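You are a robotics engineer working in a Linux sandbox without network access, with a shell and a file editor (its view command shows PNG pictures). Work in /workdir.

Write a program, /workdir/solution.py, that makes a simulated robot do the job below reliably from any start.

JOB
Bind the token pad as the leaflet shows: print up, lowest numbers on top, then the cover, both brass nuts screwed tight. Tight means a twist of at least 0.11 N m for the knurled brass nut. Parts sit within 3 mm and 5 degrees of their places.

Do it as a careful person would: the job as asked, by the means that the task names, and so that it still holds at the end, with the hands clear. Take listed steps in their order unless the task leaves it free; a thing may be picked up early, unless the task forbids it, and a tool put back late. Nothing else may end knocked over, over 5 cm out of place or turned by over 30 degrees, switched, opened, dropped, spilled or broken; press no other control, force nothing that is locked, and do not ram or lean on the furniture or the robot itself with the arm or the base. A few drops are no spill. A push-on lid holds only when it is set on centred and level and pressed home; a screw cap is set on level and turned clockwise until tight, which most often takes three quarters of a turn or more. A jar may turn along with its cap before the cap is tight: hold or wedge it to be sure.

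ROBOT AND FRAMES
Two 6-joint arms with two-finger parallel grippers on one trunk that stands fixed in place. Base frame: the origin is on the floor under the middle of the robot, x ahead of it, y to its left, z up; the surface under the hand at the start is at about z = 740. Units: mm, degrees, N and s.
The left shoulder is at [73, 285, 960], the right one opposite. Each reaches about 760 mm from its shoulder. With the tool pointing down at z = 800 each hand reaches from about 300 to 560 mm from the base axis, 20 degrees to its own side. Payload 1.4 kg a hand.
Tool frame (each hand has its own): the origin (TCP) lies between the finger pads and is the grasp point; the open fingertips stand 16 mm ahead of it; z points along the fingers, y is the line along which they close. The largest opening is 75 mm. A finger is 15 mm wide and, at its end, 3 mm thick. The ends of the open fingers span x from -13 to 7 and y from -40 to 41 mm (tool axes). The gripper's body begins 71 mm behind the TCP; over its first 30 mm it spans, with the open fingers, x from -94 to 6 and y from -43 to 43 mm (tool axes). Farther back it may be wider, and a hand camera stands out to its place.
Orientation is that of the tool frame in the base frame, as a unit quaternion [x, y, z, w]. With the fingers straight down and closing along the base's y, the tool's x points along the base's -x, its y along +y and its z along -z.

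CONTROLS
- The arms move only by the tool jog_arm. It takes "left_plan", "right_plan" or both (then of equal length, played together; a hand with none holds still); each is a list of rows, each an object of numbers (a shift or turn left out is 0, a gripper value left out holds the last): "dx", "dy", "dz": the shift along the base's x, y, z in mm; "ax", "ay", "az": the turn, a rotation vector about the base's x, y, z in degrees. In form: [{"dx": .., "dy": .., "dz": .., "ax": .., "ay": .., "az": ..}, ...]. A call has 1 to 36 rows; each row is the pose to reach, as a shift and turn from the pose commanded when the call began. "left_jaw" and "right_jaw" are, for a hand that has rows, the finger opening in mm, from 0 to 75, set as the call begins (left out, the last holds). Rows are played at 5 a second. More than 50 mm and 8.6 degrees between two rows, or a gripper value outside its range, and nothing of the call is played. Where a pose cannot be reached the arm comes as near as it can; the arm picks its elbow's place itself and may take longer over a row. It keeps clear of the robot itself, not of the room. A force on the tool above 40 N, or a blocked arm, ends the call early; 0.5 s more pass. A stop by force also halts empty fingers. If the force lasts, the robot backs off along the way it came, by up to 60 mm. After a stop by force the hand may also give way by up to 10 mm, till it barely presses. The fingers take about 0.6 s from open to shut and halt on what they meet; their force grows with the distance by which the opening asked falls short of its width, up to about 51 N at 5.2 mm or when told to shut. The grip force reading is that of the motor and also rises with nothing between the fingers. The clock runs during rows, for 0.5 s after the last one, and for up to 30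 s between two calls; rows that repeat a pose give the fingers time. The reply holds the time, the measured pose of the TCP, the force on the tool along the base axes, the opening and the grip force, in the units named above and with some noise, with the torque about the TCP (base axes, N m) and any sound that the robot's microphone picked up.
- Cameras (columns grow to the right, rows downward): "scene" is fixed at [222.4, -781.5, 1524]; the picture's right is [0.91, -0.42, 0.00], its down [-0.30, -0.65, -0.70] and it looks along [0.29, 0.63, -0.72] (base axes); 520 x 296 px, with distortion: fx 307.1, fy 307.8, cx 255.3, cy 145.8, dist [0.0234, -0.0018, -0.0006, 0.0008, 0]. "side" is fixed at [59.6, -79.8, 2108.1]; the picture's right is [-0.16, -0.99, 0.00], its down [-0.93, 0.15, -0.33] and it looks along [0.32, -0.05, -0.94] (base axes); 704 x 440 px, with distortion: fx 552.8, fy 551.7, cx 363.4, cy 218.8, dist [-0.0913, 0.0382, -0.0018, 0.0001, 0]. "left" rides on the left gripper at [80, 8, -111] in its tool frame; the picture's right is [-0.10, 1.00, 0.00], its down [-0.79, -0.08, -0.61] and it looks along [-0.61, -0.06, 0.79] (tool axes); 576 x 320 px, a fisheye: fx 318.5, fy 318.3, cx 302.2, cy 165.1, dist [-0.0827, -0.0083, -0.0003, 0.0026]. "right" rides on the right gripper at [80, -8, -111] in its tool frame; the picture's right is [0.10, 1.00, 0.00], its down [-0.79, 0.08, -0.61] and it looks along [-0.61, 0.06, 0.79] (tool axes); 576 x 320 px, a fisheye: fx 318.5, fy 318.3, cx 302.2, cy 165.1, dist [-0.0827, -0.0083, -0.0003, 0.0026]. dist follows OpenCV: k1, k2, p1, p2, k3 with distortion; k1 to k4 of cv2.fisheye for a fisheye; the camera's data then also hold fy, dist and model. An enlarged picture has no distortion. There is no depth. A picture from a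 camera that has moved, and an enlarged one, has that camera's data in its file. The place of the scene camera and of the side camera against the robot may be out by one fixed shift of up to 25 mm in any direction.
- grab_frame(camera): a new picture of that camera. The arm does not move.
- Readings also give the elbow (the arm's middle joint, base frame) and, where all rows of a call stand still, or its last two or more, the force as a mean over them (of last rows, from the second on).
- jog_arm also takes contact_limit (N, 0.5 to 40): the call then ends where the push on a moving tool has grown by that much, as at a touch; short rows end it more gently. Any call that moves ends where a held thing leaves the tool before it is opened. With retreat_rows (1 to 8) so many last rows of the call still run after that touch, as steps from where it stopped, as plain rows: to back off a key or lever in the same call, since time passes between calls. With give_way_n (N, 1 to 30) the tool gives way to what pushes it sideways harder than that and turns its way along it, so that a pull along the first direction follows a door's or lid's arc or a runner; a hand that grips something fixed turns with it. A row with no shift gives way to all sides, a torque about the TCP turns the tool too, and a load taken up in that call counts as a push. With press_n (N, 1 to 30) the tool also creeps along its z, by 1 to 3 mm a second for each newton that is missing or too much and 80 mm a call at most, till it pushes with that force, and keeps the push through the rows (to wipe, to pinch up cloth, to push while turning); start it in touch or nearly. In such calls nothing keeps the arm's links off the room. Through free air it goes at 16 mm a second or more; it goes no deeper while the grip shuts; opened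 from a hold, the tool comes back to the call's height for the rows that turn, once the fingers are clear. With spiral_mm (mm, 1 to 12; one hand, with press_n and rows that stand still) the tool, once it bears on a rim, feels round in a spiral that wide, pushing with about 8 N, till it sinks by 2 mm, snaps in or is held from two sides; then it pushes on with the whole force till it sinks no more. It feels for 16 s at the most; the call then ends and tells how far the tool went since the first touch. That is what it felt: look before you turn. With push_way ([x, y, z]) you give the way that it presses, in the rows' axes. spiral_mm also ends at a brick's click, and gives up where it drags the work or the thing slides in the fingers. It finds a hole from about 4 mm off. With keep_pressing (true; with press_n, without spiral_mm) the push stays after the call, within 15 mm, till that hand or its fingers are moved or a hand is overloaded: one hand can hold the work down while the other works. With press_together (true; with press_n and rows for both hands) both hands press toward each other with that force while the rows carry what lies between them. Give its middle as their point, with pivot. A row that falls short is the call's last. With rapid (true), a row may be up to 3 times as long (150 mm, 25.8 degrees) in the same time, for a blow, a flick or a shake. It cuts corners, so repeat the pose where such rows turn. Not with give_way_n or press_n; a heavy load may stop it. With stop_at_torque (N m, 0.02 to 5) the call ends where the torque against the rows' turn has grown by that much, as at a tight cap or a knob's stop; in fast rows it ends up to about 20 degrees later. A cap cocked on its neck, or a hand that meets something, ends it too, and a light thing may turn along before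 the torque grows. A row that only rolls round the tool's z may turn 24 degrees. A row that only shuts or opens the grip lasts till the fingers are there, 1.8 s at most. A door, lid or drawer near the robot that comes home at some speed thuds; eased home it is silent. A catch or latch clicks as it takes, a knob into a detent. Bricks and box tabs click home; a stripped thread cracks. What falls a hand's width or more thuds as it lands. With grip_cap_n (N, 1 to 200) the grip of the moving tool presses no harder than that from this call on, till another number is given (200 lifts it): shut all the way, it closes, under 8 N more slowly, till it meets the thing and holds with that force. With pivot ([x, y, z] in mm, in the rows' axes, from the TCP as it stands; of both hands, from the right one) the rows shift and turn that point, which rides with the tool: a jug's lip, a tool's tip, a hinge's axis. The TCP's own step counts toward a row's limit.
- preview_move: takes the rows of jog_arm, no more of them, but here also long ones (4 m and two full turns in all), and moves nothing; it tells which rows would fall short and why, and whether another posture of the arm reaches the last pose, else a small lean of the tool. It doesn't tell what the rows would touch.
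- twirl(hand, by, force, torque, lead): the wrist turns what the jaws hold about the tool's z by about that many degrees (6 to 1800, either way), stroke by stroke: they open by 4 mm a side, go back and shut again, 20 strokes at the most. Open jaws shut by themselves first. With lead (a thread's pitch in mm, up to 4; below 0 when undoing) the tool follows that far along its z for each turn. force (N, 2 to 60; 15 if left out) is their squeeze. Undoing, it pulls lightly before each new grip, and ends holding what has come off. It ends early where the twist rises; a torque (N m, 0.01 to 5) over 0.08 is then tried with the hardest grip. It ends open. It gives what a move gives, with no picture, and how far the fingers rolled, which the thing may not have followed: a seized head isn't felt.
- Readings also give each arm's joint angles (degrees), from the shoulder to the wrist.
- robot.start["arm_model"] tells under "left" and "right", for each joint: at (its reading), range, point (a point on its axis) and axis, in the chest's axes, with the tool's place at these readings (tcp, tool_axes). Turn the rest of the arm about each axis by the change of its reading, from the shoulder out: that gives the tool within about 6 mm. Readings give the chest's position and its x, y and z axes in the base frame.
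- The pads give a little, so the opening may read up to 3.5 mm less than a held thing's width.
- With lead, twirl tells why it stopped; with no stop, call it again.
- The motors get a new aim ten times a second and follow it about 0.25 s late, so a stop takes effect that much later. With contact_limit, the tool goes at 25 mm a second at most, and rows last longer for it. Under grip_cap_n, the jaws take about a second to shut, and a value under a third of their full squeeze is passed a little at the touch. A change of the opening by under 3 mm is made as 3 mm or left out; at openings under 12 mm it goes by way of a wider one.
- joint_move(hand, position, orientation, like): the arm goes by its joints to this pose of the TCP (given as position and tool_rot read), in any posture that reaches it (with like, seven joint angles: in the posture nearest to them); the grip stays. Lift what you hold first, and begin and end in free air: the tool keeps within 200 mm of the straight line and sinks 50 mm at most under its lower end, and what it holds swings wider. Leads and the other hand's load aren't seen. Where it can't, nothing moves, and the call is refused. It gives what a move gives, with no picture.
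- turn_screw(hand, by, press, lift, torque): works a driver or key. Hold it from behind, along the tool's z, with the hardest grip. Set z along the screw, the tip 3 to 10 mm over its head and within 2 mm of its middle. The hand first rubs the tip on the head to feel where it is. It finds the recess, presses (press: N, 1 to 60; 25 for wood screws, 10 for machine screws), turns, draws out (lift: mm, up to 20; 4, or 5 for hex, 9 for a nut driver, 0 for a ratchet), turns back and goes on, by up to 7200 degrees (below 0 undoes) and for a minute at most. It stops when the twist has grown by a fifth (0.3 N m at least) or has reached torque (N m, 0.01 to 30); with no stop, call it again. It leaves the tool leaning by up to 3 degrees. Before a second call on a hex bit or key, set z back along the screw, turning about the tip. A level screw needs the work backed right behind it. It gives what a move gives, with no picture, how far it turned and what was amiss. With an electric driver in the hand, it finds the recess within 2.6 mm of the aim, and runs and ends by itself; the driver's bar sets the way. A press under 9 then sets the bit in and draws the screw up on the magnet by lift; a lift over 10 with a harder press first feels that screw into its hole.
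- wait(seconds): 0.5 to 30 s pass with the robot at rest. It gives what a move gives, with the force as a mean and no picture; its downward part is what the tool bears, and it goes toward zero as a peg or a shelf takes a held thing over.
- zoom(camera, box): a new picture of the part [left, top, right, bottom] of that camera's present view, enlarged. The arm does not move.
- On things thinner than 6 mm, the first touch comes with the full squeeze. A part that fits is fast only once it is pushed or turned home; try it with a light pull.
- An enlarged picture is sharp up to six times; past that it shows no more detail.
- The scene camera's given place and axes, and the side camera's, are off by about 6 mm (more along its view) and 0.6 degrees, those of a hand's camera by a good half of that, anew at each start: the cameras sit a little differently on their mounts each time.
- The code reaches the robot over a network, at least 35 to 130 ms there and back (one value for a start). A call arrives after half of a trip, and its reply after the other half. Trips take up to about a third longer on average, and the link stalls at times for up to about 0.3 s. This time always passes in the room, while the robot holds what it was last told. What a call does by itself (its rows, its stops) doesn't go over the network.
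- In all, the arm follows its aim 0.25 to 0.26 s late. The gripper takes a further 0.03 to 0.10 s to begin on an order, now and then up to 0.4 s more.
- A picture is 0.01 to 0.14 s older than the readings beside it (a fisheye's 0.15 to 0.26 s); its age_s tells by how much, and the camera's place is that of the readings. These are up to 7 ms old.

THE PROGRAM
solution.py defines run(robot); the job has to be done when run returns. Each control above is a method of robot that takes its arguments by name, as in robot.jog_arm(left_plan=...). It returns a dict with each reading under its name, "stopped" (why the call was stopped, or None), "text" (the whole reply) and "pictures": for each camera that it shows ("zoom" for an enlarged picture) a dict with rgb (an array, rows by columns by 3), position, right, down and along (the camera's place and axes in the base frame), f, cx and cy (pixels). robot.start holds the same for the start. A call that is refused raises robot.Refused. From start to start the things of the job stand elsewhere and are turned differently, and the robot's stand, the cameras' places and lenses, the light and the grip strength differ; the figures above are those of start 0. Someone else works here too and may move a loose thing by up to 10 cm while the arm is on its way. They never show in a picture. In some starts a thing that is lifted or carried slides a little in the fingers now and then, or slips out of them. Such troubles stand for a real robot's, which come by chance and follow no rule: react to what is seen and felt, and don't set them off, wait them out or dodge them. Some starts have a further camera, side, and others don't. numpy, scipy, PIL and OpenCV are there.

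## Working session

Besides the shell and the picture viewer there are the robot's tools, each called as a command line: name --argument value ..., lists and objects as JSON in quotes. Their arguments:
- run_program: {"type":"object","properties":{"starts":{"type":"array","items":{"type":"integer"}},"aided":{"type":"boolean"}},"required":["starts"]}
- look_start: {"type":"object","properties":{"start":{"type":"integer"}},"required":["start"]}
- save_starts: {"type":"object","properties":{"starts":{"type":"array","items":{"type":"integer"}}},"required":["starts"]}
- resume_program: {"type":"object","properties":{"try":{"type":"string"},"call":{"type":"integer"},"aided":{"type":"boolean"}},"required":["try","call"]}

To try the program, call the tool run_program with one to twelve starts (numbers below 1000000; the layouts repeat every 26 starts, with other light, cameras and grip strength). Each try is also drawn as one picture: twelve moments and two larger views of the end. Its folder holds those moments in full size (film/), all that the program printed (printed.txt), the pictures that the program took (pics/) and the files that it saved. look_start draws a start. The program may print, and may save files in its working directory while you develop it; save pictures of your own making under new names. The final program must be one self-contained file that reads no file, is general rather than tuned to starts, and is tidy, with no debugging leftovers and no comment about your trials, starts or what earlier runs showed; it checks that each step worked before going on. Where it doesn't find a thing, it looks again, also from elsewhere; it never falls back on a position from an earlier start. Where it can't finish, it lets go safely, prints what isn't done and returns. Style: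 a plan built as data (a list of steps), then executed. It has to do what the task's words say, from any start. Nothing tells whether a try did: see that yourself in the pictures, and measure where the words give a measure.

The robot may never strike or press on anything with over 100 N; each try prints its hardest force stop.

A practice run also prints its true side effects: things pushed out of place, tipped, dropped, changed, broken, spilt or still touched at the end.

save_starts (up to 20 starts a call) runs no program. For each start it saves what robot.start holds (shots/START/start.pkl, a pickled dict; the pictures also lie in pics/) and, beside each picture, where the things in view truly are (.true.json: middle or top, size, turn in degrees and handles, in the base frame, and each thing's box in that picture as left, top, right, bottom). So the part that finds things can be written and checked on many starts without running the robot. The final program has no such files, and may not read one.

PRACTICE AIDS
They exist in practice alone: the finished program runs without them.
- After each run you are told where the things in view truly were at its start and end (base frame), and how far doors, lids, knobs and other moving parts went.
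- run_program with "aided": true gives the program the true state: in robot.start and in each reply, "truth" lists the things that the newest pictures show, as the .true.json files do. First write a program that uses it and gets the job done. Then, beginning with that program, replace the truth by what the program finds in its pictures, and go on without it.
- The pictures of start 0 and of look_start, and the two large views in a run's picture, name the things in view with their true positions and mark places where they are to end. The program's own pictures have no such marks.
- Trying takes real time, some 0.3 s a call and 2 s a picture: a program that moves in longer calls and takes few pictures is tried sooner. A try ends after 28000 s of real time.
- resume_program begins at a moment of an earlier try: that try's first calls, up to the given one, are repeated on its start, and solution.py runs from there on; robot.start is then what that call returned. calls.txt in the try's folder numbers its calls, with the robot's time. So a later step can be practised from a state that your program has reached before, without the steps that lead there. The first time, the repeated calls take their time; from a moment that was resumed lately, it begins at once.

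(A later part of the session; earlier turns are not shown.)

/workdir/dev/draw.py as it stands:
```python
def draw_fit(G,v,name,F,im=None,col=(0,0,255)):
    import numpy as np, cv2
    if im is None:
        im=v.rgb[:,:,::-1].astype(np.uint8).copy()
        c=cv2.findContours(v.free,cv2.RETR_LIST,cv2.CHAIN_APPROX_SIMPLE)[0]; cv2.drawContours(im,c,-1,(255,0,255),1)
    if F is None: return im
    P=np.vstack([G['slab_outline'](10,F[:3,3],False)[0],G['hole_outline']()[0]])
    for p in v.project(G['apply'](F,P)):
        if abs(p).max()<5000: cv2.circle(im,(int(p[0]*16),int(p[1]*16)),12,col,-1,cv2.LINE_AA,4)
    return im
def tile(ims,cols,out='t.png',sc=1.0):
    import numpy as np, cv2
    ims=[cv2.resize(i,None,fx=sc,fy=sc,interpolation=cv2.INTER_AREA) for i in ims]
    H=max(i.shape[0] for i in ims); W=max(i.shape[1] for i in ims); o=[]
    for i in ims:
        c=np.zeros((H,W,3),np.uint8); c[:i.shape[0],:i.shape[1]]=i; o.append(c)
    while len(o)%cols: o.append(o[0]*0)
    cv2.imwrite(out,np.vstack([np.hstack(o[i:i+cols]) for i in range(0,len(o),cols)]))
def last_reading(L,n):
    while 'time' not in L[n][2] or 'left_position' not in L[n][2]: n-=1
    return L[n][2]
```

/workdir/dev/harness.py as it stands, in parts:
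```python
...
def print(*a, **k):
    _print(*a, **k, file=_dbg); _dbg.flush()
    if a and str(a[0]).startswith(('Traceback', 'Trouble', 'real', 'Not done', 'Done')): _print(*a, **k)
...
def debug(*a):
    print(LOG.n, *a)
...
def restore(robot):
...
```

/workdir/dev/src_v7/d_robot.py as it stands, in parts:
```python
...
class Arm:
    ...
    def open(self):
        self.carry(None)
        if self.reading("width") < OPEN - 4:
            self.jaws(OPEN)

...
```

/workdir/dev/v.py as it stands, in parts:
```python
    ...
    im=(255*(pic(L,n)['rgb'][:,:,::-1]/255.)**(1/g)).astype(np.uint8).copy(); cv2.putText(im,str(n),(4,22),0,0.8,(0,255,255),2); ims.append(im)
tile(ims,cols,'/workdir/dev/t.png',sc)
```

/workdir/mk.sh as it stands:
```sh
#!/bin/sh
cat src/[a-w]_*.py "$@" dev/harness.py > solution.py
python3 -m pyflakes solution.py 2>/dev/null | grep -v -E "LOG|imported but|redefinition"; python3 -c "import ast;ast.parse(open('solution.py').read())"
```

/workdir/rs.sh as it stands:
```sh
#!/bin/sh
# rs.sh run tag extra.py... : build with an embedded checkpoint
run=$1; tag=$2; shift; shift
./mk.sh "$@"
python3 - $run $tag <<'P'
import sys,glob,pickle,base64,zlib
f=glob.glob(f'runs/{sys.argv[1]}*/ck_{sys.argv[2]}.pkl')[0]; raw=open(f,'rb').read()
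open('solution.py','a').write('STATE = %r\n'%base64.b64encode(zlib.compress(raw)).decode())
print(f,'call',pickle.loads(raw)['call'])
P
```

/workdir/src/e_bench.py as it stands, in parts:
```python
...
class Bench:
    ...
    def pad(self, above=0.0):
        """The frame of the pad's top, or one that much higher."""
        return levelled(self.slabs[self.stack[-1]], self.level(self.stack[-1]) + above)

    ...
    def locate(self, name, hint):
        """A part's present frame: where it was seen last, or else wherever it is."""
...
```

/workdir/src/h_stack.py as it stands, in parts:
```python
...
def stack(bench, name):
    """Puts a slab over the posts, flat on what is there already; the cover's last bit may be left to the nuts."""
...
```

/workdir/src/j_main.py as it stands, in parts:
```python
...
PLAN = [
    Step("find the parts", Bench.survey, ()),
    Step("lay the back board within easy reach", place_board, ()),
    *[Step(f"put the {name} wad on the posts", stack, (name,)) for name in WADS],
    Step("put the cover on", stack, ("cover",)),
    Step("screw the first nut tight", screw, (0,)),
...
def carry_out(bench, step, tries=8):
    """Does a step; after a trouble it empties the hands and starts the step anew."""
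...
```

run_program --starts '[70,71,72,73,74,75,76,77,78,79,80,88]'

```text
start 70: the program ran to its end; ended at 1744 s after 968 calls; force stops 0; side effects: none; picture: runs/067_start70/film.png
truly, at the start (base frame, mm): back board middle [434.0, 162.0, 767.0], turned -21.0 degrees; blue token wad middle [616.0, 91.0, 745.0], turned -166.0 degrees; green token wad middle [402.0, -330.0, 745.0], turned -83.0 degrees; yellow token wad middle [321.0, -8.0, 745.0], turned 161.0 degrees; pink token wad middle [620.0, -262.0, 745.0], turned -49.0 degrees; red pad cover middle [531.0, -60.0, 755.0], turned -111.0 degrees; knurled brass nut middle [567.0, 212.0, 745.0], turned -7.0 degrees; knurled brass nut middle [585.0, -499.0, 745.0], turned -168.0 degrees
truly, at the end (base frame, mm): back board middle [434.0, 156.0, 767.0], turned -36.0 degrees; blue token wad middle [434.0, 156.0, 749.0], turned -35.0 degrees; green token wad middle [434.0, 156.0, 759.0], turned -36.0 degrees; yellow token wad middle [433.0, 156.0, 769.0], turned -36.0 degrees; pink token wad middle [433.0, 156.0, 779.0], turned -36.0 degrees; red pad cover middle [434.0, 156.0, 785.0], turned -36.0 degrees; knurled brass nut middle [402.0, 200.0, 792.0], turned 102.0 degrees; knurled brass nut middle [486.0, 139.0, 792.0], turned -110.0 degrees
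Trouble: the blue has slid to the fingers' ends
Trouble: the yellow isn't where it was
Done: the pad is bound

start 71: the program ran to its end; ended at 1643 s after 968 calls; force stops 0; side effects: none; picture: runs/067_start71/film.png
truly, at the start (base frame, mm): back board middle [485.0, 65.0, 767.0], turned -132.0 degrees; blue token wad middle [615.0, 340.0, 745.0], turned -54.0 degrees; green token wad middle [364.0, -203.0, 745.0], turned -73.0 degrees; yellow token wad middle [404.0, 311.0, 745.0], turned -74.0 degrees; pink token wad middle [617.0, -106.0, 745.0], turned 44.0 degrees; red pad cover middle [635.0, 130.0, 755.0], turned -62.0 degrees; knurled brass nut middle [490.0, 337.0, 745.0], turned -36.0 degrees; knurled brass nut middle [254.0, 30.0, 745.0], turned -75.0 degrees; cover rest middle [635.0, 130.0, 747.0], turned -62.0 degrees
truly, at the end (base frame, mm): back board middle [416.0, 77.0, 767.0], turned 51.0 degrees; blue token wad middle [416.0, 77.0, 749.0], turned 51.0 degrees; green token wad middle [416.0, 77.0, 759.0], turned 52.0 degrees; yellow token wad middle [416.0, 77.0, 769.0], turned 52.0 degrees; pink token wad middle [416.0, 77.0, 779.0], turned 52.0 degrees; red pad cover middle [416.0, 77.0, 785.0], turned 52.0 degrees; knurled brass nut middle [436.0, 129.0, 792.0], turned 32.0 degrees; knurled brass nut middle [370.0, 48.0, 792.0], turned -1.0 degrees
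Trouble: the yellow isn't where it was
Trouble: the cover slipped from the left hand
Trouble: the cover slipped from the left hand
Trouble: the cover slipped from the left hand
Done: the pad is bound

start 72: the program ran to its end; ended at 1646 s after 920 calls; force stops 0; side effects: none; picture: runs/067_start72/film.png
truly, at the start (base frame, mm): back board middle [478.0, -94.0, 767.0], turned 146.0 degrees; blue token wad middle [635.0, 126.0, 745.0], turned -104.0 degrees; green token wad middle [370.0, -351.0, 745.0], turned 29.0 degrees; yellow token wad middle [400.0, 198.0, 745.0], turned 58.0 degrees; pink token wad middle [592.0, -368.0, 745.0], turned 15.0 degrees; red pad cover middle [630.0, -59.0, 755.0], turned -87.0 degrees; knurled brass nut middle [402.0, 58.0, 745.0], turned 20.0 degrees; knurled brass nut middle [588.0, -267.0, 745.0], turned 42.0 degrees; cover rest middle [630.0, -59.0, 747.0], turned -87.0 degrees
truly, at the end (base frame, mm): back board middle [440.0, -83.0, 767.0], turned 109.0 degrees; blue token wad middle [440.0, -83.0, 749.0], turned 109.0 degrees; green token wad middle [440.0, -83.0, 759.0], turned 109.0 degrees; yellow token wad middle [440.0, -83.0, 769.0], turned 109.0 degrees; pink token wad middle [440.0, -83.0, 779.0], turned 109.0 degrees; red pad cover middle [440.0, -83.0, 785.0], turned 109.0 degrees; knurled brass nut middle [440.0, -138.0, 792.0], turned -52.0 degrees; knurled brass nut middle [407.0, -39.0, 792.0], turned 72.0 degrees
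Trouble: the fingers haven't got the blue
Trouble: the yellow isn't where it was
Done: the pad is bound

start 73: the program ran to its end; ended at 1610 s after 910 calls; force stops 0; side effects: none; picture: runs/067_start73/film.png
truly, at the start (base frame, mm): back board middle [463.0, 4.0, 767.0], turned -91.0 degrees; blue token wad middle [619.0, 367.0, 745.0], turned -17.0 degrees; green token wad middle [333.0, -40.0, 745.0], turned -103.0 degrees; yellow token wad middle [376.0, 205.0, 745.0], turned -62.0 degrees; pink token wad middle [644.0, -168.0, 745.0], turned 90.0 degrees; red pad cover middle [603.0, 35.0, 755.0], turned -103.0 degrees; knurled brass nut middle [512.0, 199.0, 745.0], turned -40.0 degrees; knurled brass nut middle [411.0, -136.0, 745.0], turned 117.0 degrees; cover rest middle [603.0, 35.0, 747.0], turned -103.0 degrees
truly, at the end (base frame, mm): back board middle [470.0, 94.0, 767.0], turned 43.0 degrees; blue token wad middle [470.0, 94.0, 749.0], turned 43.0 degrees; green token wad middle [470.0, 94.0, 759.0], turned 43.0 degrees; yellow token wad middle [469.0, 94.0, 769.0], turned 43.0 degrees; pink token wad middle [469.0, 94.0, 779.0], turned 43.0 degrees; red pad cover middle [469.0, 94.0, 785.0], turned 43.0 degrees; knurled brass nut middle [420.0, 71.0, 792.0], turned -105.0 degrees; knurled brass nut middle [496.0, 142.0, 792.0], turned -142.0 degrees
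Trouble: the pink slipped from the right hand
Trouble: the pink slipped from the left hand
Done: the pad is bound

start 74: the program ran to its end; ended at 1482 s after 868 calls; force stops 0; side effects: none; picture: runs/067_start74/film.png
truly, at the start (base frame, mm): back board middle [463.0, -104.0, 767.0], turned 64.0 degrees; blue token wad middle [603.0, 103.0, 745.0], turned -25.0 degrees; green token wad middle [368.0, -287.0, 745.0], turned -88.0 degrees; yellow token wad middle [394.0, 68.0, 745.0], turned -170.0 degrees; pink token wad middle [615.0, -313.0, 745.0], turned -148.0 degrees; red pad cover middle [572.0, -116.0, 755.0], turned -89.0 degrees; knurled brass nut middle [466.0, 321.0, 745.0], turned 39.0 degrees; knurled brass nut middle [307.0, -362.0, 745.0], turned -15.0 degrees; cover rest middle [572.0, -116.0, 747.0], turned -89.0 degrees
truly, at the end (base frame, mm): back board middle [327.0, -150.0, 767.0], turned 80.0 degrees; blue token wad middle [328.0, -150.0, 749.0], turned 80.0 degrees; green token wad middle [328.0, -150.0, 759.0], turned 80.0 degrees; yellow token wad middle [328.0, -151.0, 769.0], turned 80.0 degrees; pink token wad middle [281.0, -300.0, 745.0], turned -140.0 degrees; red pad cover middle [281.0, -300.0, 751.0], turned -140.0 degrees; knurled brass nut middle [466.0, 321.0, 745.0], turned 39.0 degrees; knurled brass nut middle [307.0, -362.0, 745.0], turned -15.0 degrees; cover rest middle [572.0, -116.0, 747.0], turned -89.0 degrees
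Trouble: the cover doesn't lie flat on the pad
Trouble: the cover doesn't lie flat on the pad
Trouble: no hand gets at the cover where it lies
Trouble: no hand gets at the cover where it lies
Trouble: the pink is nowhere to be seen
Trouble: the pink is nowhere to be seen
Trouble: the pink is nowhere to be seen
Trouble: the pink is nowhere to be seen
Not done: put the cover on; screw the first nut tight; screw the second nut tight

start 75: the program ran to its end; ended at 1548 s after 884 calls; force stops 0; side effects: none; picture: runs/067_start75/film.png
truly, at the start (base frame, mm): back board middle [424.0, 137.0, 767.0], turned 173.0 degrees; blue token wad middle [481.0, 21.0, 745.0], turned -154.0 degrees; green token wad middle [419.0, -198.0, 745.0], turned -147.0 degrees; yellow token wad middle [373.0, 333.0, 745.0], turned -151.0 degrees; pink token wad middle [683.0, -328.0, 745.0], turned -71.0 degrees; red pad cover middle [615.0, 12.0, 755.0], turned -91.0 degrees; knurled brass nut middle [667.0, 318.0, 745.0], turned 22.0 degrees; knurled brass nut middle [359.0, -381.0, 745.0], turned -68.0 degrees
truly, at the end (base frame, mm): back board middle [424.0, 139.0, 767.0], turned 42.0 degrees; blue token wad middle [424.0, 139.0, 749.0], turned 43.0 degrees; green token wad middle [424.0, 139.0, 759.0], turned 43.0 degrees; yellow token wad middle [424.0, 140.0, 769.0], turned 43.0 degrees; pink token wad middle [424.0, 139.0, 779.0], turned 43.0 degrees; red pad cover middle [424.0, 139.0, 785.0], turned 43.0 degrees; knurled brass nut middle [374.0, 117.0, 792.0], turned 128.0 degrees; knurled brass nut middle [451.0, 187.0, 792.0], turned -151.0 degrees
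Done: the pad is bound

start 76: the program ran to its end; ended at 1444 s after 831 calls; force stops 0; side effects: none; picture: runs/067_start76/film.png
truly, at the start (base frame, mm): back board middle [498.0, -142.0, 767.0], turned -93.0 degrees; blue token wad middle [523.0, 46.0, 745.0], turned -15.0 degrees; green token wad middle [316.0, -178.0, 745.0], turned 153.0 degrees; yellow token wad middle [271.0, -7.0, 745.0], turned 85.0 degrees; pink token wad middle [526.0, -451.0, 745.0], turned -103.0 degrees; red pad cover middle [621.0, -182.0, 755.0], turned -89.0 degrees; knurled brass nut middle [681.0, 51.0, 745.0], turned -55.0 degrees; knurled brass nut middle [305.0, -348.0, 745.0], turned 10.0 degrees; cover rest middle [621.0, -182.0, 747.0], turned -89.0 degrees
truly, at the end (base frame, mm): back board middle [519.0, -174.0, 767.0], turned 81.0 degrees; blue token wad middle [519.0, -175.0, 749.0], turned 81.0 degrees; green token wad middle [519.0, -174.0, 759.0], turned 81.0 degrees; yellow token wad middle [518.0, -174.0, 769.0], turned 82.0 degrees; pink token wad middle [518.0, -174.0, 779.0], turned 81.0 degrees; red pad cover middle [519.0, -174.0, 785.0], turned 82.0 degrees; knurled brass nut middle [510.0, -120.0, 792.0], turned 87.0 degrees; knurled brass nut middle [494.0, -223.0, 792.0], turned 58.0 degrees; cover rest middle [621.0, -182.0, 747.0], turned -89.0 degrees
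Trouble: the green isn't where it was
Done: the pad is bound

start 77: the program ran to its end; ended at 1568 s after 936 calls; force stops 0; side effects: none; picture: runs/067_start77/film.png
truly, at the start (base frame, mm): back board middle [474.0, 164.0, 767.0], turned -167.0 degrees; blue token wad middle [550.0, 17.0, 745.0], turned 177.0 degrees; green token wad middle [476.0, -229.0, 745.0], turned -41.0 degrees; yellow token wad middle [716.0, 186.0, 745.0], turned 2.0 degrees; pink token wad middle [451.0, -69.0, 745.0], turned 3.0 degrees; red pad cover middle [623.0, -129.0, 755.0], turned -111.0 degrees; knurled brass nut middle [480.0, 245.0, 745.0], turned 122.0 degrees; knurled brass nut middle [653.0, -278.0, 745.0], turned -62.0 degrees; cover rest middle [623.0, -129.0, 747.0], turned -111.0 degrees
truly, at the end (base frame, mm): back board middle [422.0, 150.0, 767.0], turned 92.0 degrees; blue token wad middle [422.0, 150.0, 749.0], turned 92.0 degrees; green token wad middle [422.0, 150.0, 759.0], turned 92.0 degrees; yellow token wad middle [422.0, 150.0, 769.0], turned 92.0 degrees; pink token wad middle [422.0, 150.0, 779.0], turned 93.0 degrees; red pad cover middle [422.0, 150.0, 785.0], turned 93.0 degrees; knurled brass nut middle [407.0, 98.0, 792.0], turned 45.0 degrees; knurled brass nut middle [403.0, 202.0, 792.0], turned -18.0 degrees
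Done: the pad is bound

start 78: the program ran to its end; ended at 1906 s after 1046 calls; force stops 0; side effects: none; picture: runs/067_start78/film.png
truly, at the start (base frame, mm): back board middle [491.0, -178.0, 767.0], turned -77.0 degrees; blue token wad middle [608.0, 23.0, 745.0], turned -124.0 degrees; green token wad middle [320.0, -291.0, 745.0], turned 174.0 degrees; yellow token wad middle [329.0, -62.0, 745.0], turned 60.0 degrees; pink token wad middle [480.0, -463.0, 745.0], turned -11.0 degrees; red pad cover middle [601.0, -179.0, 755.0], turned -84.0 degrees; knurled brass nut middle [648.0, 178.0, 745.0], turned -53.0 degrees; knurled brass nut middle [663.0, -483.0, 745.0], turned 33.0 degrees
truly, at the end (base frame, mm): back board middle [471.0, -162.0, 767.0], turned 85.0 degrees; blue token wad middle [471.0, -162.0, 749.0], turned 85.0 degrees; green token wad middle [471.0, -162.0, 759.0], turned 85.0 degrees; yellow token wad middle [471.0, -162.0, 769.0], turned 85.0 degrees; pink token wad middle [471.0, -162.0, 779.0], turned 85.0 degrees; red pad cover middle [471.0, -162.0, 785.0], turned 85.0 degrees; knurled brass nut middle [449.0, -212.0, 792.0], turned 163.0 degrees; knurled brass nut middle [459.0, -109.0, 792.0], turned 37.0 degrees; cover rest middle [601.0, -179.0, 747.0], turned -85.0 degrees
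Trouble: the blue slipped from the right hand
Trouble: the cover slipped from the right hand
Trouble: the nut isn't on its post
Trouble: a nut lay against a post
Trouble: the nut slipped from the right hand
Trouble: the fingers haven't got the nut
Done: the pad is bound

start 79: the program ran to its end; ended at 1650 s after 923 calls; force stops 0; side effects: none; picture: runs/067_start79/film.png
truly, at the start (base frame, mm): back board middle [453.0, 80.0, 767.0], turned -84.0 degrees; blue token wad middle [681.0, 407.0, 745.0], turned 24.0 degrees; green token wad middle [588.0, -180.0, 745.0], turned -74.0 degrees; yellow token wad middle [453.0, 386.0, 745.0], turned -45.0 degrees; pink token wad middle [318.0, 40.0, 745.0], turned 156.0 degrees; red pad cover middle [584.0, 37.0, 755.0], turned -81.0 degrees; knurled brass nut middle [424.0, 215.0, 745.0], turned -19.0 degrees; knurled brass nut middle [659.0, 68.0, 745.0], turned -69.0 degrees
truly, at the end (base frame, mm): back board middle [411.0, 113.0, 767.0], turned -37.0 degrees; blue token wad middle [410.0, 114.0, 749.0], turned -36.0 degrees; green token wad middle [410.0, 114.0, 759.0], turned -36.0 degrees; yellow token wad middle [410.0, 113.0, 769.0], turned -36.0 degrees; pink token wad middle [410.0, 113.0, 779.0], turned -36.0 degrees; red pad cover middle [410.0, 113.0, 785.0], turned -36.0 degrees; knurled brass nut middle [379.0, 158.0, 792.0], turned -16.0 degrees; knurled brass nut middle [463.0, 96.0, 792.0], turned -127.0 degrees
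Done: the pad is bound

start 80: the program ran to its end; ended at 1609 s after 955 calls; force stops 0; side effects: none; picture: runs/067_start80/film.png
truly, at the start (base frame, mm): back board middle [316.0, -337.0, 767.0], turned 105.0 degrees; blue token wad middle [452.0, -141.0, 745.0], turned 34.0 degrees; green token wad middle [487.0, -300.0, 745.0], turned -138.0 degrees; yellow token wad middle [472.0, 51.0, 745.0], turned -65.0 degrees; pink token wad middle [638.0, -368.0, 745.0], turned -108.0 degrees; red pad cover middle [628.0, -160.0, 755.0], turned -111.0 degrees; knurled brass nut middle [564.0, 122.0, 745.0], turned -25.0 degrees; knurled brass nut middle [567.0, -490.0, 745.0], turned 15.0 degrees; cover rest middle [628.0, -160.0, 747.0], turned -111.0 degrees
truly, at the end (base frame, mm): back board middle [344.0, -338.0, 767.0], turned 95.0 degrees; blue token wad middle [344.0, -339.0, 749.0], turned 94.0 degrees; green token wad middle [344.0, -339.0, 759.0], turned 95.0 degrees; yellow token wad middle [344.0, -339.0, 769.0], turned 95.0 degrees; pink token wad middle [344.0, -339.0, 779.0], turned 94.0 degrees; red pad cover middle [344.0, -338.0, 785.0], turned 95.0 degrees; knurled brass nut middle [323.0, -288.0, 792.0], turned -69.0 degrees; knurled brass nut middle [331.0, -392.0, 792.0], turned -6.0 degrees; cover rest middle [628.0, -160.0, 747.0], turned -111.0 degrees
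Trouble: the green slipped from the right hand
Trouble: the green slipped from the right hand
Trouble: the green isn't where it was
Trouble: the yellow slipped from the right hand
Trouble: the yellow slipped from the right hand
Trouble: the pink slipped from the right hand
Trouble: the cover slipped from the right hand
Trouble: the nut slipped from the right hand
Done: the pad is bound

start 88: the program ran to its end; ended at 1437 s after 823 calls; force stops 0; side effects: none; picture: runs/067_start88/film.png
truly, at the start (base frame, mm): back board middle [576.0, -227.0, 767.0], turned -127.0 degrees; blue token wad middle [321.0, 37.0, 745.0], turned -40.0 degrees; green token wad middle [324.0, -187.0, 745.0], turned 150.0 degrees; yellow token wad middle [274.0, 238.0, 745.0], turned -125.0 degrees; pink token wad middle [367.0, -422.0, 745.0], turned -163.0 degrees; red pad cover middle [555.0, 57.0, 755.0], turned -93.0 degrees; knurled brass nut middle [481.0, -26.0, 745.0], turned -72.0 degrees; knurled brass nut middle [482.0, -250.0, 745.0], turned 176.0 degrees; cover rest middle [555.0, 57.0, 747.0], turned -93.0 degrees
truly, at the end (base frame, mm): back board middle [459.0, -129.0, 767.0], turned 122.0 degrees; blue token wad middle [459.0, -130.0, 749.0], turned 122.0 degrees; green token wad middle [459.0, -130.0, 759.0], turned 122.0 degrees; yellow token wad middle [459.0, -130.0, 769.0], turned 122.0 degrees; pink token wad middle [458.0, -129.0, 779.0], turned 122.0 degrees; red pad cover middle [459.0, -130.0, 785.0], turned 122.0 degrees; knurled brass nut middle [416.0, -94.0, 792.0], turned -104.0 degrees; knurled brass nut middle [472.0, -182.0, 792.0], turned -61.0 degrees
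Done: the pad is bound
```

View /workdir/runs/067_start74/film.png

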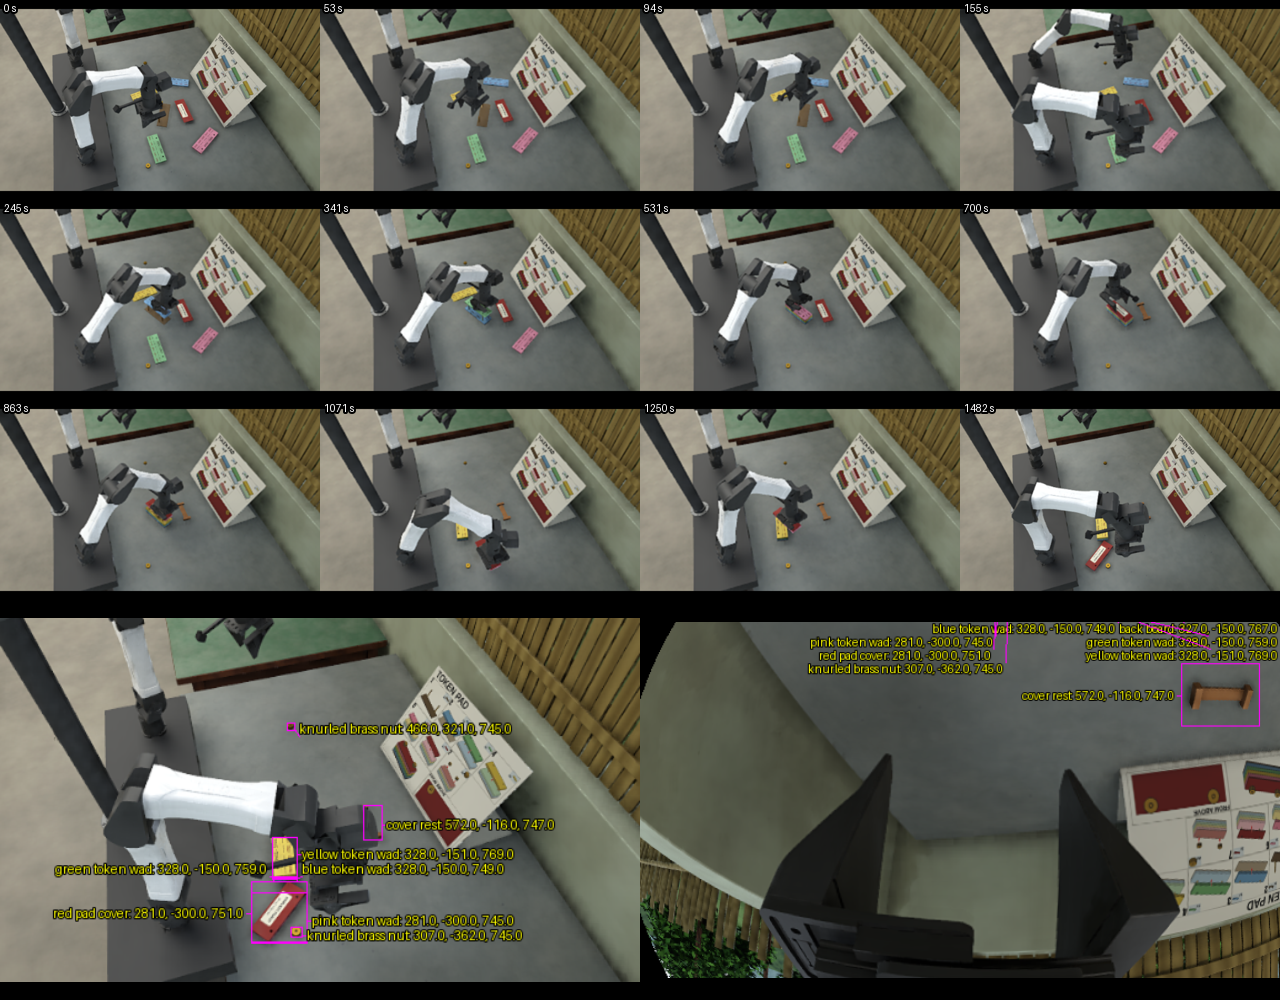

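```bash
cd /workdir; cp solution.py dev/final_v1.py; cp -r src dev/src_v8; ls runs/067_start74; ls runs/067_start74/pics | wc -l; ls runs/067_start74/pics | sed -n '1,8p;200,204p'; cat dev/common.py | head -50
```

```text
calls.txt
film
film.png
pics
printed.txt
solution.py
524
000_left.json
000_left.png
000_right.json
000_right.png
000_scene.json
000_scene.png
000_side.json
000_side.png
289_zoom.png
293_zoom.json
293_zoom.png
306_zoom.json
306_zoom.png
import pickle, json, glob, os, sys
def lib(*names):
    g={}
    for n in names: exec(compile(open(f'/workdir/src/{n}.py').read(),f'src/{n}.py','exec'),g)
    return g
def shot(s):
    d=pickle.load(open(f'/workdir/shots/{s}/start.pkl','rb'))
    T={}
    for f in glob.glob(f'/workdir/shots/{s}/pics/*.true.json'):
        for t in json.load(open(f))['things']: T[(t['name'],tuple(t['centre']))]=t
    return d,list(T.values())
def load(run):
    import cv2
    d=glob.glob(f'/workdir/runs/{run}*')[0]
    L=pickle.load(open(d+'/log.pkl','rb'))
    files=sorted([f for f in glob.glob(d+'/pics/*.png') if not os.path.basename(f).startswith('000_')], key=lambda f:int(os.path.basename(f).split('_')[0]))
    ps=[p for n,k,r in L[1:] for c,p in r.get('pictures',{}).items()]
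    if len(ps)!=len(files): print('picture count differs',len(ps),len(files))
    for p,f in zip(ps[::-1],files[::-1]): p['file']=f
    for c,p in L[0][2]['pictures'].items(): p['file']=d+f'/pics/000_{c}.png'
    return L
def pic(L,n,cam=None):
    import cv2
    ps=L[n][2]['pictures']; p=dict(ps[cam] if cam else list(ps.values())[0])
    p['rgb']=cv2.imread(p['file'])[:,:,::-1].copy()
    return p
```

```bash
cd /workdir && cat > dev/v3.py <<'E'
"""v3.py run t0 t1 cols scale [every]: the zoom pictures of a run without harness, by robot time"""
import sys, cv2, numpy as np, os
from draw import tile
run,t0,t1,cols,sc=sys.argv[1],float(sys.argv[2]),float(sys.argv[3]),int(sys.argv[4]),float(sys.argv[5])
d=f'/workdir/runs/{run}'; ims=[]
for l in open(d+'/calls.txt'):
    w=l.split()
    if len(w)>3 and w[3]=='zoom' and t0<=float(w[1])<=t1:
        im=cv2.imread(f'{d}/pics/{int(w[0]):03d}_zoom.png')
        if im is None: continue
        im=(255*(im/255.)**(1/1.25)).astype(np.uint8)
        cv2.putText(im,f'{w[0]} {float(w[1]):.0f}s',(4,40),0,1.4,(0,255,255),3); ims.append(im)
print(len(ims)); tile(ims[::int(sys.argv[6]) if len(sys.argv)>6 else 1],cols,'/workdir/dev/t.png',sc)
E
cd dev && python3 v3.py 067_start74 525 900 6 0.36
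```

```text
7[ WARN:0@0.009] global loadsave.cpp:275 findDecoder imread_('/workdir/runs/067_start74/pics/314_zoom.png'): can't open/read file: check file path/integrity
[ WARN:0@0.010] global loadsave.cpp:275 findDecoder imread_('/workdir/runs/067_start74/pics/317_zoom.png'): can't open/read file: check file path/integrity
[ WARN:0@0.010] global loadsave.cpp:275 findDecoder imread_('/workdir/runs/067_start74/pics/323_zoom.png'): can't open/read file: check file path/integrity
[ WARN:0@0.054] global loadsave.cpp:275 findDecoder imread_('/workdir/runs/067_start74/pics/332_zoom.png'): can't open/read file: check file path/integrity
[ WARN:0@0.054] global loadsave.cpp:275 findDecoder imread_('/workdir/runs/067_start74/pics/340_zoom.png'): can't open/read file: check file path/integrity
[ WARN:0@0.080] global loadsave.cpp:275 findDecoder imread_('/workdir/runs/067_start74/pics/346_zoom.png'): can't open/read file: check file path/integrity
[ WARN:0@0.092] global loadsave.cpp:275 findDecoder imread_('/workdir/runs/067_start74/pics/354_zoom.png'): can't open/read file: check file path/integrity
[ WARN:0@0.106] global loadsave.cpp:275 findDecoder imread_('/workdir/runs/067_start74/pics/364_zoom.png'): can't open/read file: check file path/integrity
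[ WARN:0@0.106] global loadsave.cpp:275 findDecoder imread_('/workdir/runs/067_start74/pics/392_zoom.png'): can't open/read file: check file path/integrity
[ WARN:0@0.106] global loadsave.cpp:275 findDecoder imread_('/workdir/runs/067_start74/pics/425_zoom.png'): can't open/read file: check file path/integrity
[ WARN:0@0.106] global loadsave.cpp:275 findDecoder imread_('/workdir/runs/067_start74/pics/428_zoom.png'): can't open/read file: check file path/integrity
[ WARN:0@0.106] global loadsave.cpp:275 findDecoder imread_('/workdir/runs/067_start74/pics/431_zoom.png'): can't open/read file: check file path/integrity
[ WARN:0@0.106] global loadsave.cpp:275 findDecoder imread_('/workdir/runs/067_start74/pics/434_zoom.png'): can't open/read file: check file path/integrity
[ WARN:0@0.106] global loadsave.cpp:275 findDecoder imread_('/workdir/runs/067_start74/pics/441_zoom.png'): can't open/read file: check file path/integrity
[ WARN:0@0.106] global loadsave.cpp:275 findDecoder imread_('/workdir/runs/067_start74/pics/444_zoom.png'): can't open/read file: check file path/integrity
[ WARN:0@0.106] global loadsave.cpp:275 findDecoder imread_('/workdir/runs/067_start74/pics/445_zoom.png'): can't open/read file: check file path/integrity
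[ WARN:0@0.106] global loadsave.cpp:275 findDecoder imread_('/workdir/runs/067_start74/pics/446_zoom.png'): can't open/read file: check file path/integrity
[ WARN:0@0.106] global loadsave.cpp:275 findDecoder imread_('/workdir/runs/067_start74/pics/450_zoom.png'): can't open/read file: check file path/integrity
[ WARN:0@0.106] global loadsave.cpp:275 findDecoder imread_('/workdir/runs/067_start74/pics/462_zoom.png'): can't open/read file: check file path/integrity
[ WARN:0@0.106] global loadsave.cpp:275 findDecoder imread_('/workdir/runs/067_start74/pics/465_zoom.png'): can't open/read file: check file path/integrity
[ WARN:0@0.106] global loadsave.cpp:275 findDecoder imread_('/workdir/runs/067_start74/pics/471_zoom.png'): can't open/read file: check file path/integrity
[ WARN:0@0.106] global loadsave.cpp:275 findDecoder imread_('/workdir/runs/067_start74/pics/472_zoom.png'): can't open/read file: check file path/integrity
[ WARN:0@0.106] global loadsave.cpp:275 findDecoder imread_('/workdir/runs/067_start74/pics/473_zoom.png'): can't open/read file: check file path/integrity
[ WARN:0@0.106] global loadsave.cpp:275 findDecoder imread_('/workdir/runs/067_start74/pics/476_zoom.png'): can't open/read file: check file path/integrity
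[ WARN:0@0.106] global loadsave.cpp:275 findDecoder imread_('/workdir/runs/067_start74/pics/488_zoom.png'): can't open/read file: check file path/integrity
[ WARN:0@0.120] global loadsave.cpp:275 findDecoder imread_('/workdir/runs/067_start74/pics/507_zoom.png'): can't open/read file: check file path/integrity
[ WARN:0@0.120] global loadsave.cpp:275 findDecoder imread_('/workdir/runs/067_start74/pics/510_zoom.png'): can't open/read file: check file path/integrity
[ WARN:0@0.120] global loadsave.cpp:275 findDecoder imread_('/workdir/runs/067_start74/pics/515_zoom.png'): can't open/read file: check file path/integrity
```

View /workdir/dev/t.png

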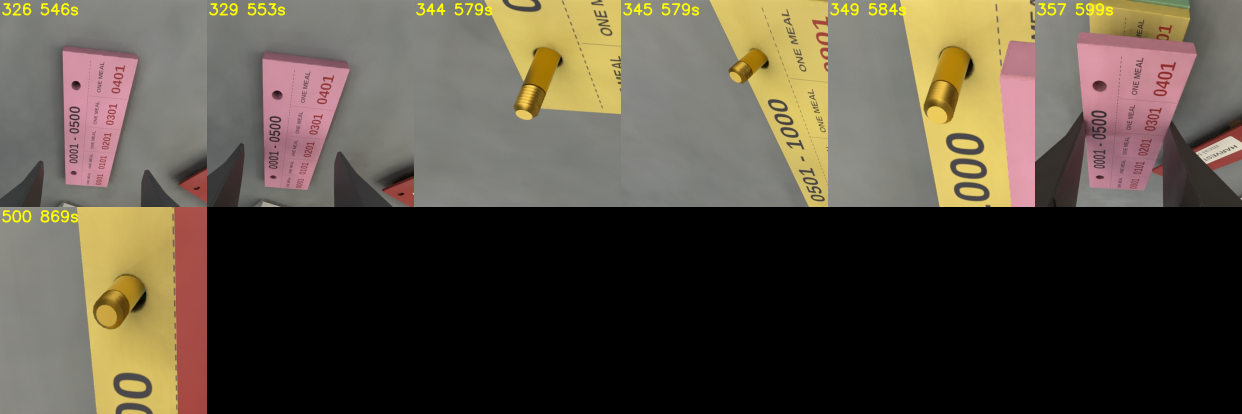

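```bash
cd /workdir && cat > dev/v3.py <<'E'
"""v3.py run t0 t1 cols scale [every]: the zoom pictures of a run without harness, by robot time"""
import sys, cv2, numpy as np, os, glob
from draw import tile
run,t0,t1,cols,sc=sys.argv[1],float(sys.argv[2]),float(sys.argv[3]),int(sys.argv[4]),float(sys.argv[5])
d=f'/workdir/runs/{run}'; ims=[]
files=sorted(glob.glob(d+'/pics/*_zoom.png'),key=lambda f:int(os.path.basename(f).split('_')[0]))
calls=[w for w in map(str.split,open(d+'/calls.txt')) if len(w)>3 and w[3]=='zoom']
print(len(files),len(calls))
for w,f in zip(calls,files):
    if t0<=float(w[1])<=t1:
        im=(255*(cv2.imread(f)/255.)**(1/1.25)).astype(np.uint8)
        cv2.putText(im,f'{w[0]} {float(w[1]):.0f}s',(4,40),0,1.4,(0,255,255),3); ims.append(im)
print(len(ims)); tile(ims[::int(sys.argv[6]) if len(sys.argv)>6 else 1],cols,'/workdir/dev/t.png',sc)
E
cd dev && python3 v3.py 067_start74 598 900 6 0.38
```

```text
258 258
23
```

View /workdir/dev/t.png

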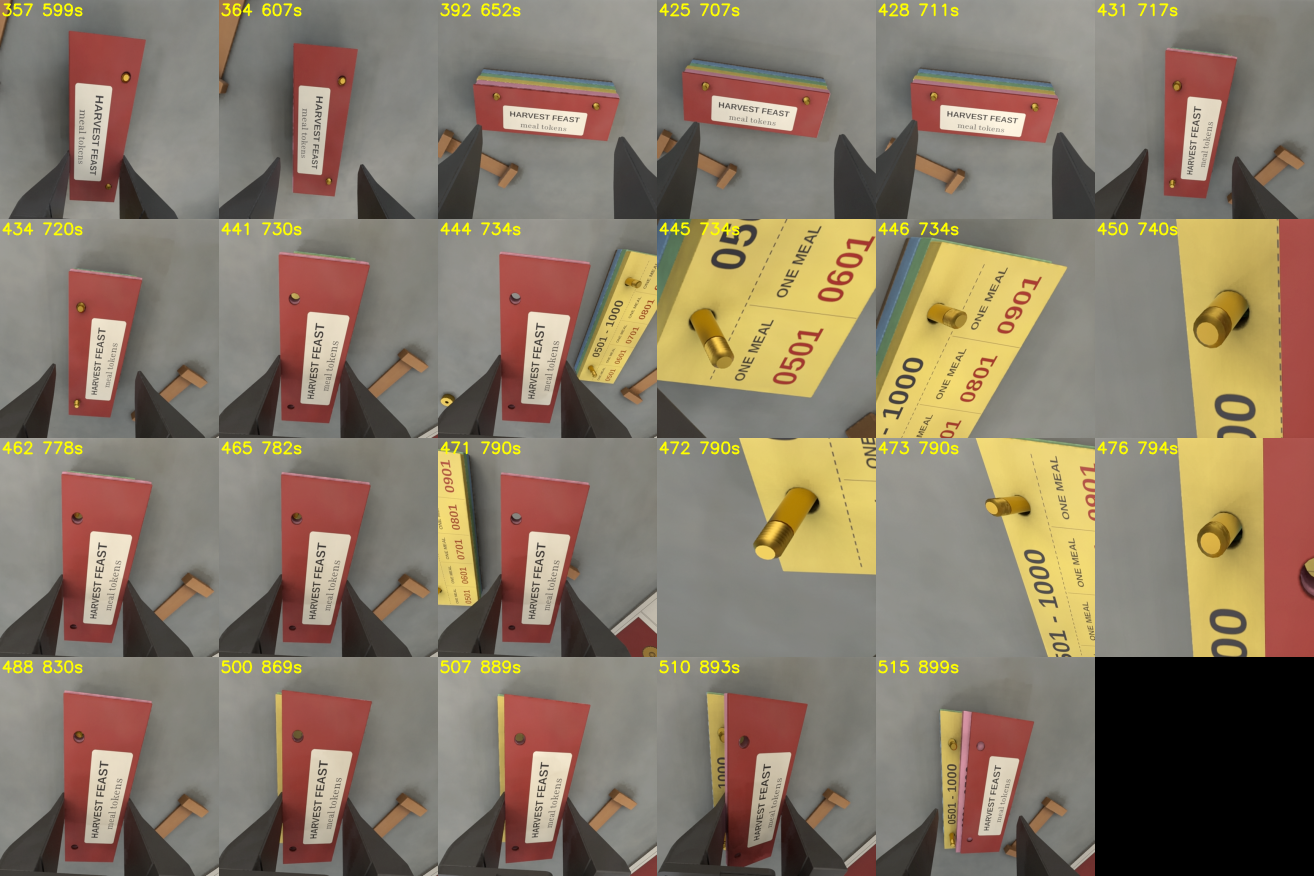

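```bash
cd /workdir && cat > dev/x29.py <<'E'

def run(robot):
    b = restore(robot)
    b.slabs['cover'] = b.pad(3)
    b.locate('cover', b.pad(3))
    del b.slabs['pink']; b.stack.append('cover')
    for step in PLAN[7:9]:
        carry_out(b, step, 2)
        r = robot.grab_frame(camera='scene')
        debug('TRUTH', [(t['name'][:6], np.round(t['centre'], 1).tolist(), t['tilt']) for t in r['truth'] if 'nut' in t['name'] or 'red' in t['name']])
E
./rs.sh 064_start58 pink5 dev/x29.py
```

```text
runs/064_start58/ck_pink5.pkl call 345
```

resume_program --try "064_start58" --call 450 --aided true

```text
start 58: the program ran to its end; ended at 1756 s after 512 calls; force stops 0; side effects: none; picture: runs/068_start58/film.png
truly, at the start (base frame, mm): back board middle [480.0, -13.0, 767.0], turned 172.0 degrees; blue token wad middle [525.0, 298.0, 745.0], turned -128.0 degrees; green token wad middle [345.0, -125.0, 745.0], turned -98.0 degrees; yellow token wad middle [348.0, 117.0, 745.0], turned -135.0 degrees; pink token wad middle [599.0, -290.0, 745.0], turned -52.0 degrees; red pad cover middle [634.0, 21.0, 755.0], turned -103.0 degrees; knurled brass nut middle [570.0, 187.0, 745.0], turned -154.0 degrees; knurled brass nut middle [509.0, -147.0, 745.0], turned 101.0 degrees; cover rest middle [634.0, 21.0, 747.0], turned -103.0 degrees
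truly, at the end (base frame, mm): back board middle [444.0, 61.0, 767.0], turned 23.0 degrees; blue token wad middle [443.0, 61.0, 749.0], turned 24.0 degrees; green token wad middle [443.0, 61.0, 759.0], turned 24.0 degrees; yellow token wad middle [443.0, 61.0, 769.0], turned 24.0 degrees; pink token wad middle [443.0, 61.0, 779.0], turned 24.0 degrees; red pad cover middle [443.0, 61.0, 785.0], turned 24.0 degrees; knurled brass nut middle [389.0, 56.0, 792.0], turned -55.0 degrees; knurled brass nut middle [485.0, 97.0, 792.0], turned 18.0 degrees; cover rest middle [634.0, 21.0, 747.0], turned -103.0 degrees; leaflet middle [797.0, 17.0, 873.0], turned -89.0 degrees
real 1477 calls 512
```

```bash
cd /workdir && grep -E "stroke|TRUTH|fit cover|tighten|Trouble" runs/068_start58/dbg.txt | cut -c1-150 | head -60
```

```text
3 fit cover True [0.79 1.   1.   0.95 0.56 0.62] [430.82  51.96 788.72] 59.0 tilt 3.86 [6.  1.  0.1]
6 fit cover True [0.71 0.71 1.   0.   0.25 0.81] [431.06  51.77 788.49] 58.87 tilt 0.48 [6.  1.  0.1]
8 fit cover True [0.67 0.75 1.   0.   0.38 0.69] [430.92  51.72 788.74] 59.0 tilt 0.51 [6.  1.  0.1]
11 fit cover True [1.   0.5  1.   1.   0.12 0.12] [431.35  52.   787.58] 58.95 tilt 0.5 [6.  1.  0.1]
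43 stroke 156 0.43 [387.99  15.6  803.37] 809.4 19.2 [ 0.9 -2.   5.9] [-0.01  0.11  0.08]
54 stroke 179 0.93 [388.75  16.53 802.87] 811.9 19.2 [ 3.4 -5.9  4. ] [0.06 0.15 0.11]
64 stroke 180 1.43 [387.74  18.02 802.37] 811.9 19.2 [ 3.4 -2.9  5.8] [0.18 0.33 0.06]
74 stroke 180 1.92 [386.31  19.48 801.88] 811.8 19.2 [ 2.8 -4.   6.3] [0.11 0.27 0.08]
84 stroke 180 2.42 [387.48  20.04 801.38] 812.9 19.2 [ 2.1 -3.1  4.3] [0.13 0.23 0.06]
94 stroke 180 2.92 [388.06  22.53 800.88] 808.3 19.6 [ 2.3 -4.1  4.6] [0.07 0.08 0.07]
104 stroke 180 3.41 [387.39  22.68 800.39] 810.6 19.2 [ 1.7 -3.7  5.4] [0.15 0.24 0.08]
114 stroke 180 3.91 [388.49  22.83 799.89] 811.5 19.2 [-2.7  0.9  6.3] [0.09 0.15 0.09]
124 stroke 180 4.41 [387.8   22.04 799.39] 810.2 19.2 [-3.5  3.7  5.3] [-0.04  0.2   0.06]
135 stroke 180 4.91 [389.35  24.07 798.89] 808.6 19.2 [-5.   3.   5.8] [0.07 0.13 0.1 ]
145 stroke 180 5.41 [387.93  24.46 798.39] 808.9 19.2 [-4.4  4.1  4.6] [0.1  0.11 0.09]
156 stroke 33 5.5 [389.13  24.68 798.3 ] 808.1 19.2 [-5.7  3.5  3.4] [0.09 0.11 0.06]
162 tighten 5.52 torque -0.01 gap 4.5 19.2 [-3.8  3.6 19.9] [389.48  22.98 804.37] 60
164 tighten 5.55 torque -0.0 gap 4.2 19.2 [-6.1  5.  22.4] [389.58  21.93 803.81] 66
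165 tighten 5.58 torque -0.05 gap 4.0 19.2 [-3.1  5.  21.8] [389.5   21.6  803.68] 66
167 tighten 5.61 torque -0.01 gap 3.9 19.2 [-5.1  3.1 23.9] [389.63  21.22 803.25] 70
168 tighten 5.64 torque -0.05 gap 4.0 19.2 [-1.7  1.4 23.2] [389.61  20.47 803.47] 70
174 tighten 5.66 torque 0.012 gap 3.9 19.2 [-1.7 -0.1 25.5] [390.22  20.59 803.13] 70
175 tighten 5.69 torque -0.02 gap 3.7 19.2 [-0.1 -0.6 25. ] [389.91  20.29 802.9 ] 70
176 tighten 5.72 torque 0.05 gap 3.4 19.2 [-0.8 -1.2 25.9] [389.49  19.85 802.48] 70
177 tighten 5.75 torque 0.04 gap 3.1 19.2 [-3.   0.9 24.1] [390.31  20.96 802.41] 70
178 tighten 5.77 torque -0.0 gap 3.0 19.2 [-2.7 -1.3 25.4] [390.15  20.97 802.15] 70
179 tighten 5.8 torque 0.04 gap 2.9 19.2 [-2.  -1.1 26.2] [390.19  21.04 801.91] 70
180 tighten 5.83 torque 0.03 gap 2.9 19.6 [-2.4 -3.5 26.8] [390.36  21.37 801.81] 70
186 tighten 5.86 torque 0.057 gap 2.2 19.6 [-3.4 -0.1 24. ] [391.74  21.16 801.31] 70
187 tighten 5.88 torque 0.03 gap 1.9 19.6 [-4.4 -0.2 25.2] [392.22  21.31 801.12] 70
199 tighten 5.91 torque -0.02 gap 4.6 19.2 [-2.6  4.4 19.6] [394.44  21.63 804.57] 52
201 tighten 5.94 torque 0.04 gap 4.2 19.2 [-6.3  6.2 20.8] [395.09  21.   804.02] 58
203 tighten 5.96 torque 0.03 gap 3.9 19.2 [-2.2  4.9 22.8] [394.88  19.67 803.44] 64
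209 tighten 5.99 torque 0.065 gap 3.6 19.2 [-1.3  3.5 23.4] [395.    18.82 803.38] 64
215 tighten 6.01 torque 0.12 gap 3.5 19.2 [-2.1  3.2 23.1] [395.15  17.79 802.86] 64
221 tighten 6.04 torque 0.16 gap 3.5 19.2 [ 0.1  1.  22.9] [396.23  15.29 802.85] 64
227 tighten 6.06 torque 0.178 gap 2.8 19.2 [-1.8  3.2 22.5] [397.31  12.5  802.62] 64
233 fit cover True [0.46 1.   0.52 1.   0.   0.56] [443.15  38.25 786.35] 37.42 tilt 0.09 [6.   0.5  0.12]
237 TRUTH [('red pa', [442.0, 39.0, 785.0], 0), ('knurle', [391.0, 22.0, 792.0], 0), ('knurle', [509.0, -147.0, 745.0], 0)]
240 fit cover True [0.42 1.   0.55 1.   0.06 0.62] [443.45  38.36 786.7 ] 37.45 tilt 0.1 [6.   0.5  0.12]
304 stroke 156 0.43 [474.54  84.   803.37] 808.0 19.2 [ 5.4 -3.8  5.6] [-0.03  0.41  0.06]
316 stroke 179 0.93 [472.76  85.68 802.87] 811.1 19.2 [-5.7  3.7  3.5] [-0.02  0.15  0.08]
327 stroke 180 1.42 [474.16  85.81 802.38] 811.8 19.2 [ 1.9 -2.7  4.4] [-0.01  0.05  0.07]
338 stroke 180 1.92 [473.49  87.   801.88] 812.1 19.2 [ 2.4 -3.3  5.4] [0.01 0.16 0.06]
348 stroke 180 2.42 [476.42  88.17 801.38] 814.2 19.2 [ 6.3 -4.5  4.5] [0.09 0.28 0.09]
358 stroke 180 2.92 [476.22  88.04 800.88] 811.9 19.2 [ 3.4 -2.3  4.5] [0.02 0.22 0.1 ]
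369 stroke 180 3.41 [476.5   86.91 800.39] 810.7 19.2 [ 2.4 -2.9  5.4] [-0.04  0.27  0.03]
379 stroke 180 3.91 [479.85  87.92 799.89] 811.1 19.2 [ 5.6 -3.6  4.9] [0.07 0.28 0.07]
390 stroke 180 4.41 [478.21  88.17 799.39] 809.6 19.2 [ 4.2 -3.1  5.4] [0.07 0.24 0.08]
400 stroke 180 4.91 [478.3   90.29 798.89] 808.7 19.2 [-1.2  0.8  4.7] [-0.03  0.15  0.07]
410 stroke 179 5.41 [479.54  89.9  798.39] 809.9 19.2 [-0.3 -0.7  3.3] [-0.06 -0.06  0.08]
420 stroke 34 5.5 [479.4   91.99 798.3 ] 805.9 19.2 [-10.3   2.9   2.4] [ 0.2  -0.1   0.08]
426 tighten 5.53 torque -0.035 gap 1.9 19.2 [ 4.4 -1.6 19.3] [480.31  90.39 801.87] 65
428 tighten 5.55 torque -0.025 gap 1.2 19.6 [-1.4  0.7 20.8] [480.24  89.16 800.95] 70
441 tighten 5.58 torque -0.015 gap 6.4 19.2 [-3.   2.  18.6] [485.7   89.08 806.49] 57
444 tighten 5.61 torque -0.015 gap 6.2 19.2 [ 1.9 -0.5 21.8] [486.37  87.83 805.81] 70
445 tighten 5.63 torque -0.005 gap 6.0 19.2 [-1.3  1.2 20.8] [486.2   87.39 805.83] 70
451 tighten 5.66 torque -0.007 gap 5.7 19.2 [-2.7  2.5 22.1] [486.23  86.77 805.3 ] 70
452 tighten 5.69 torque -0.005 gap 5.4 19.2 [-1.9  1.1 21.4] [486.53  86.99 805.06] 70
453 tighten 5.72 torque 0.015 gap 5.1 19.2 [-6.7  2.  20.9] [486.48  87.69 804.85] 70
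```

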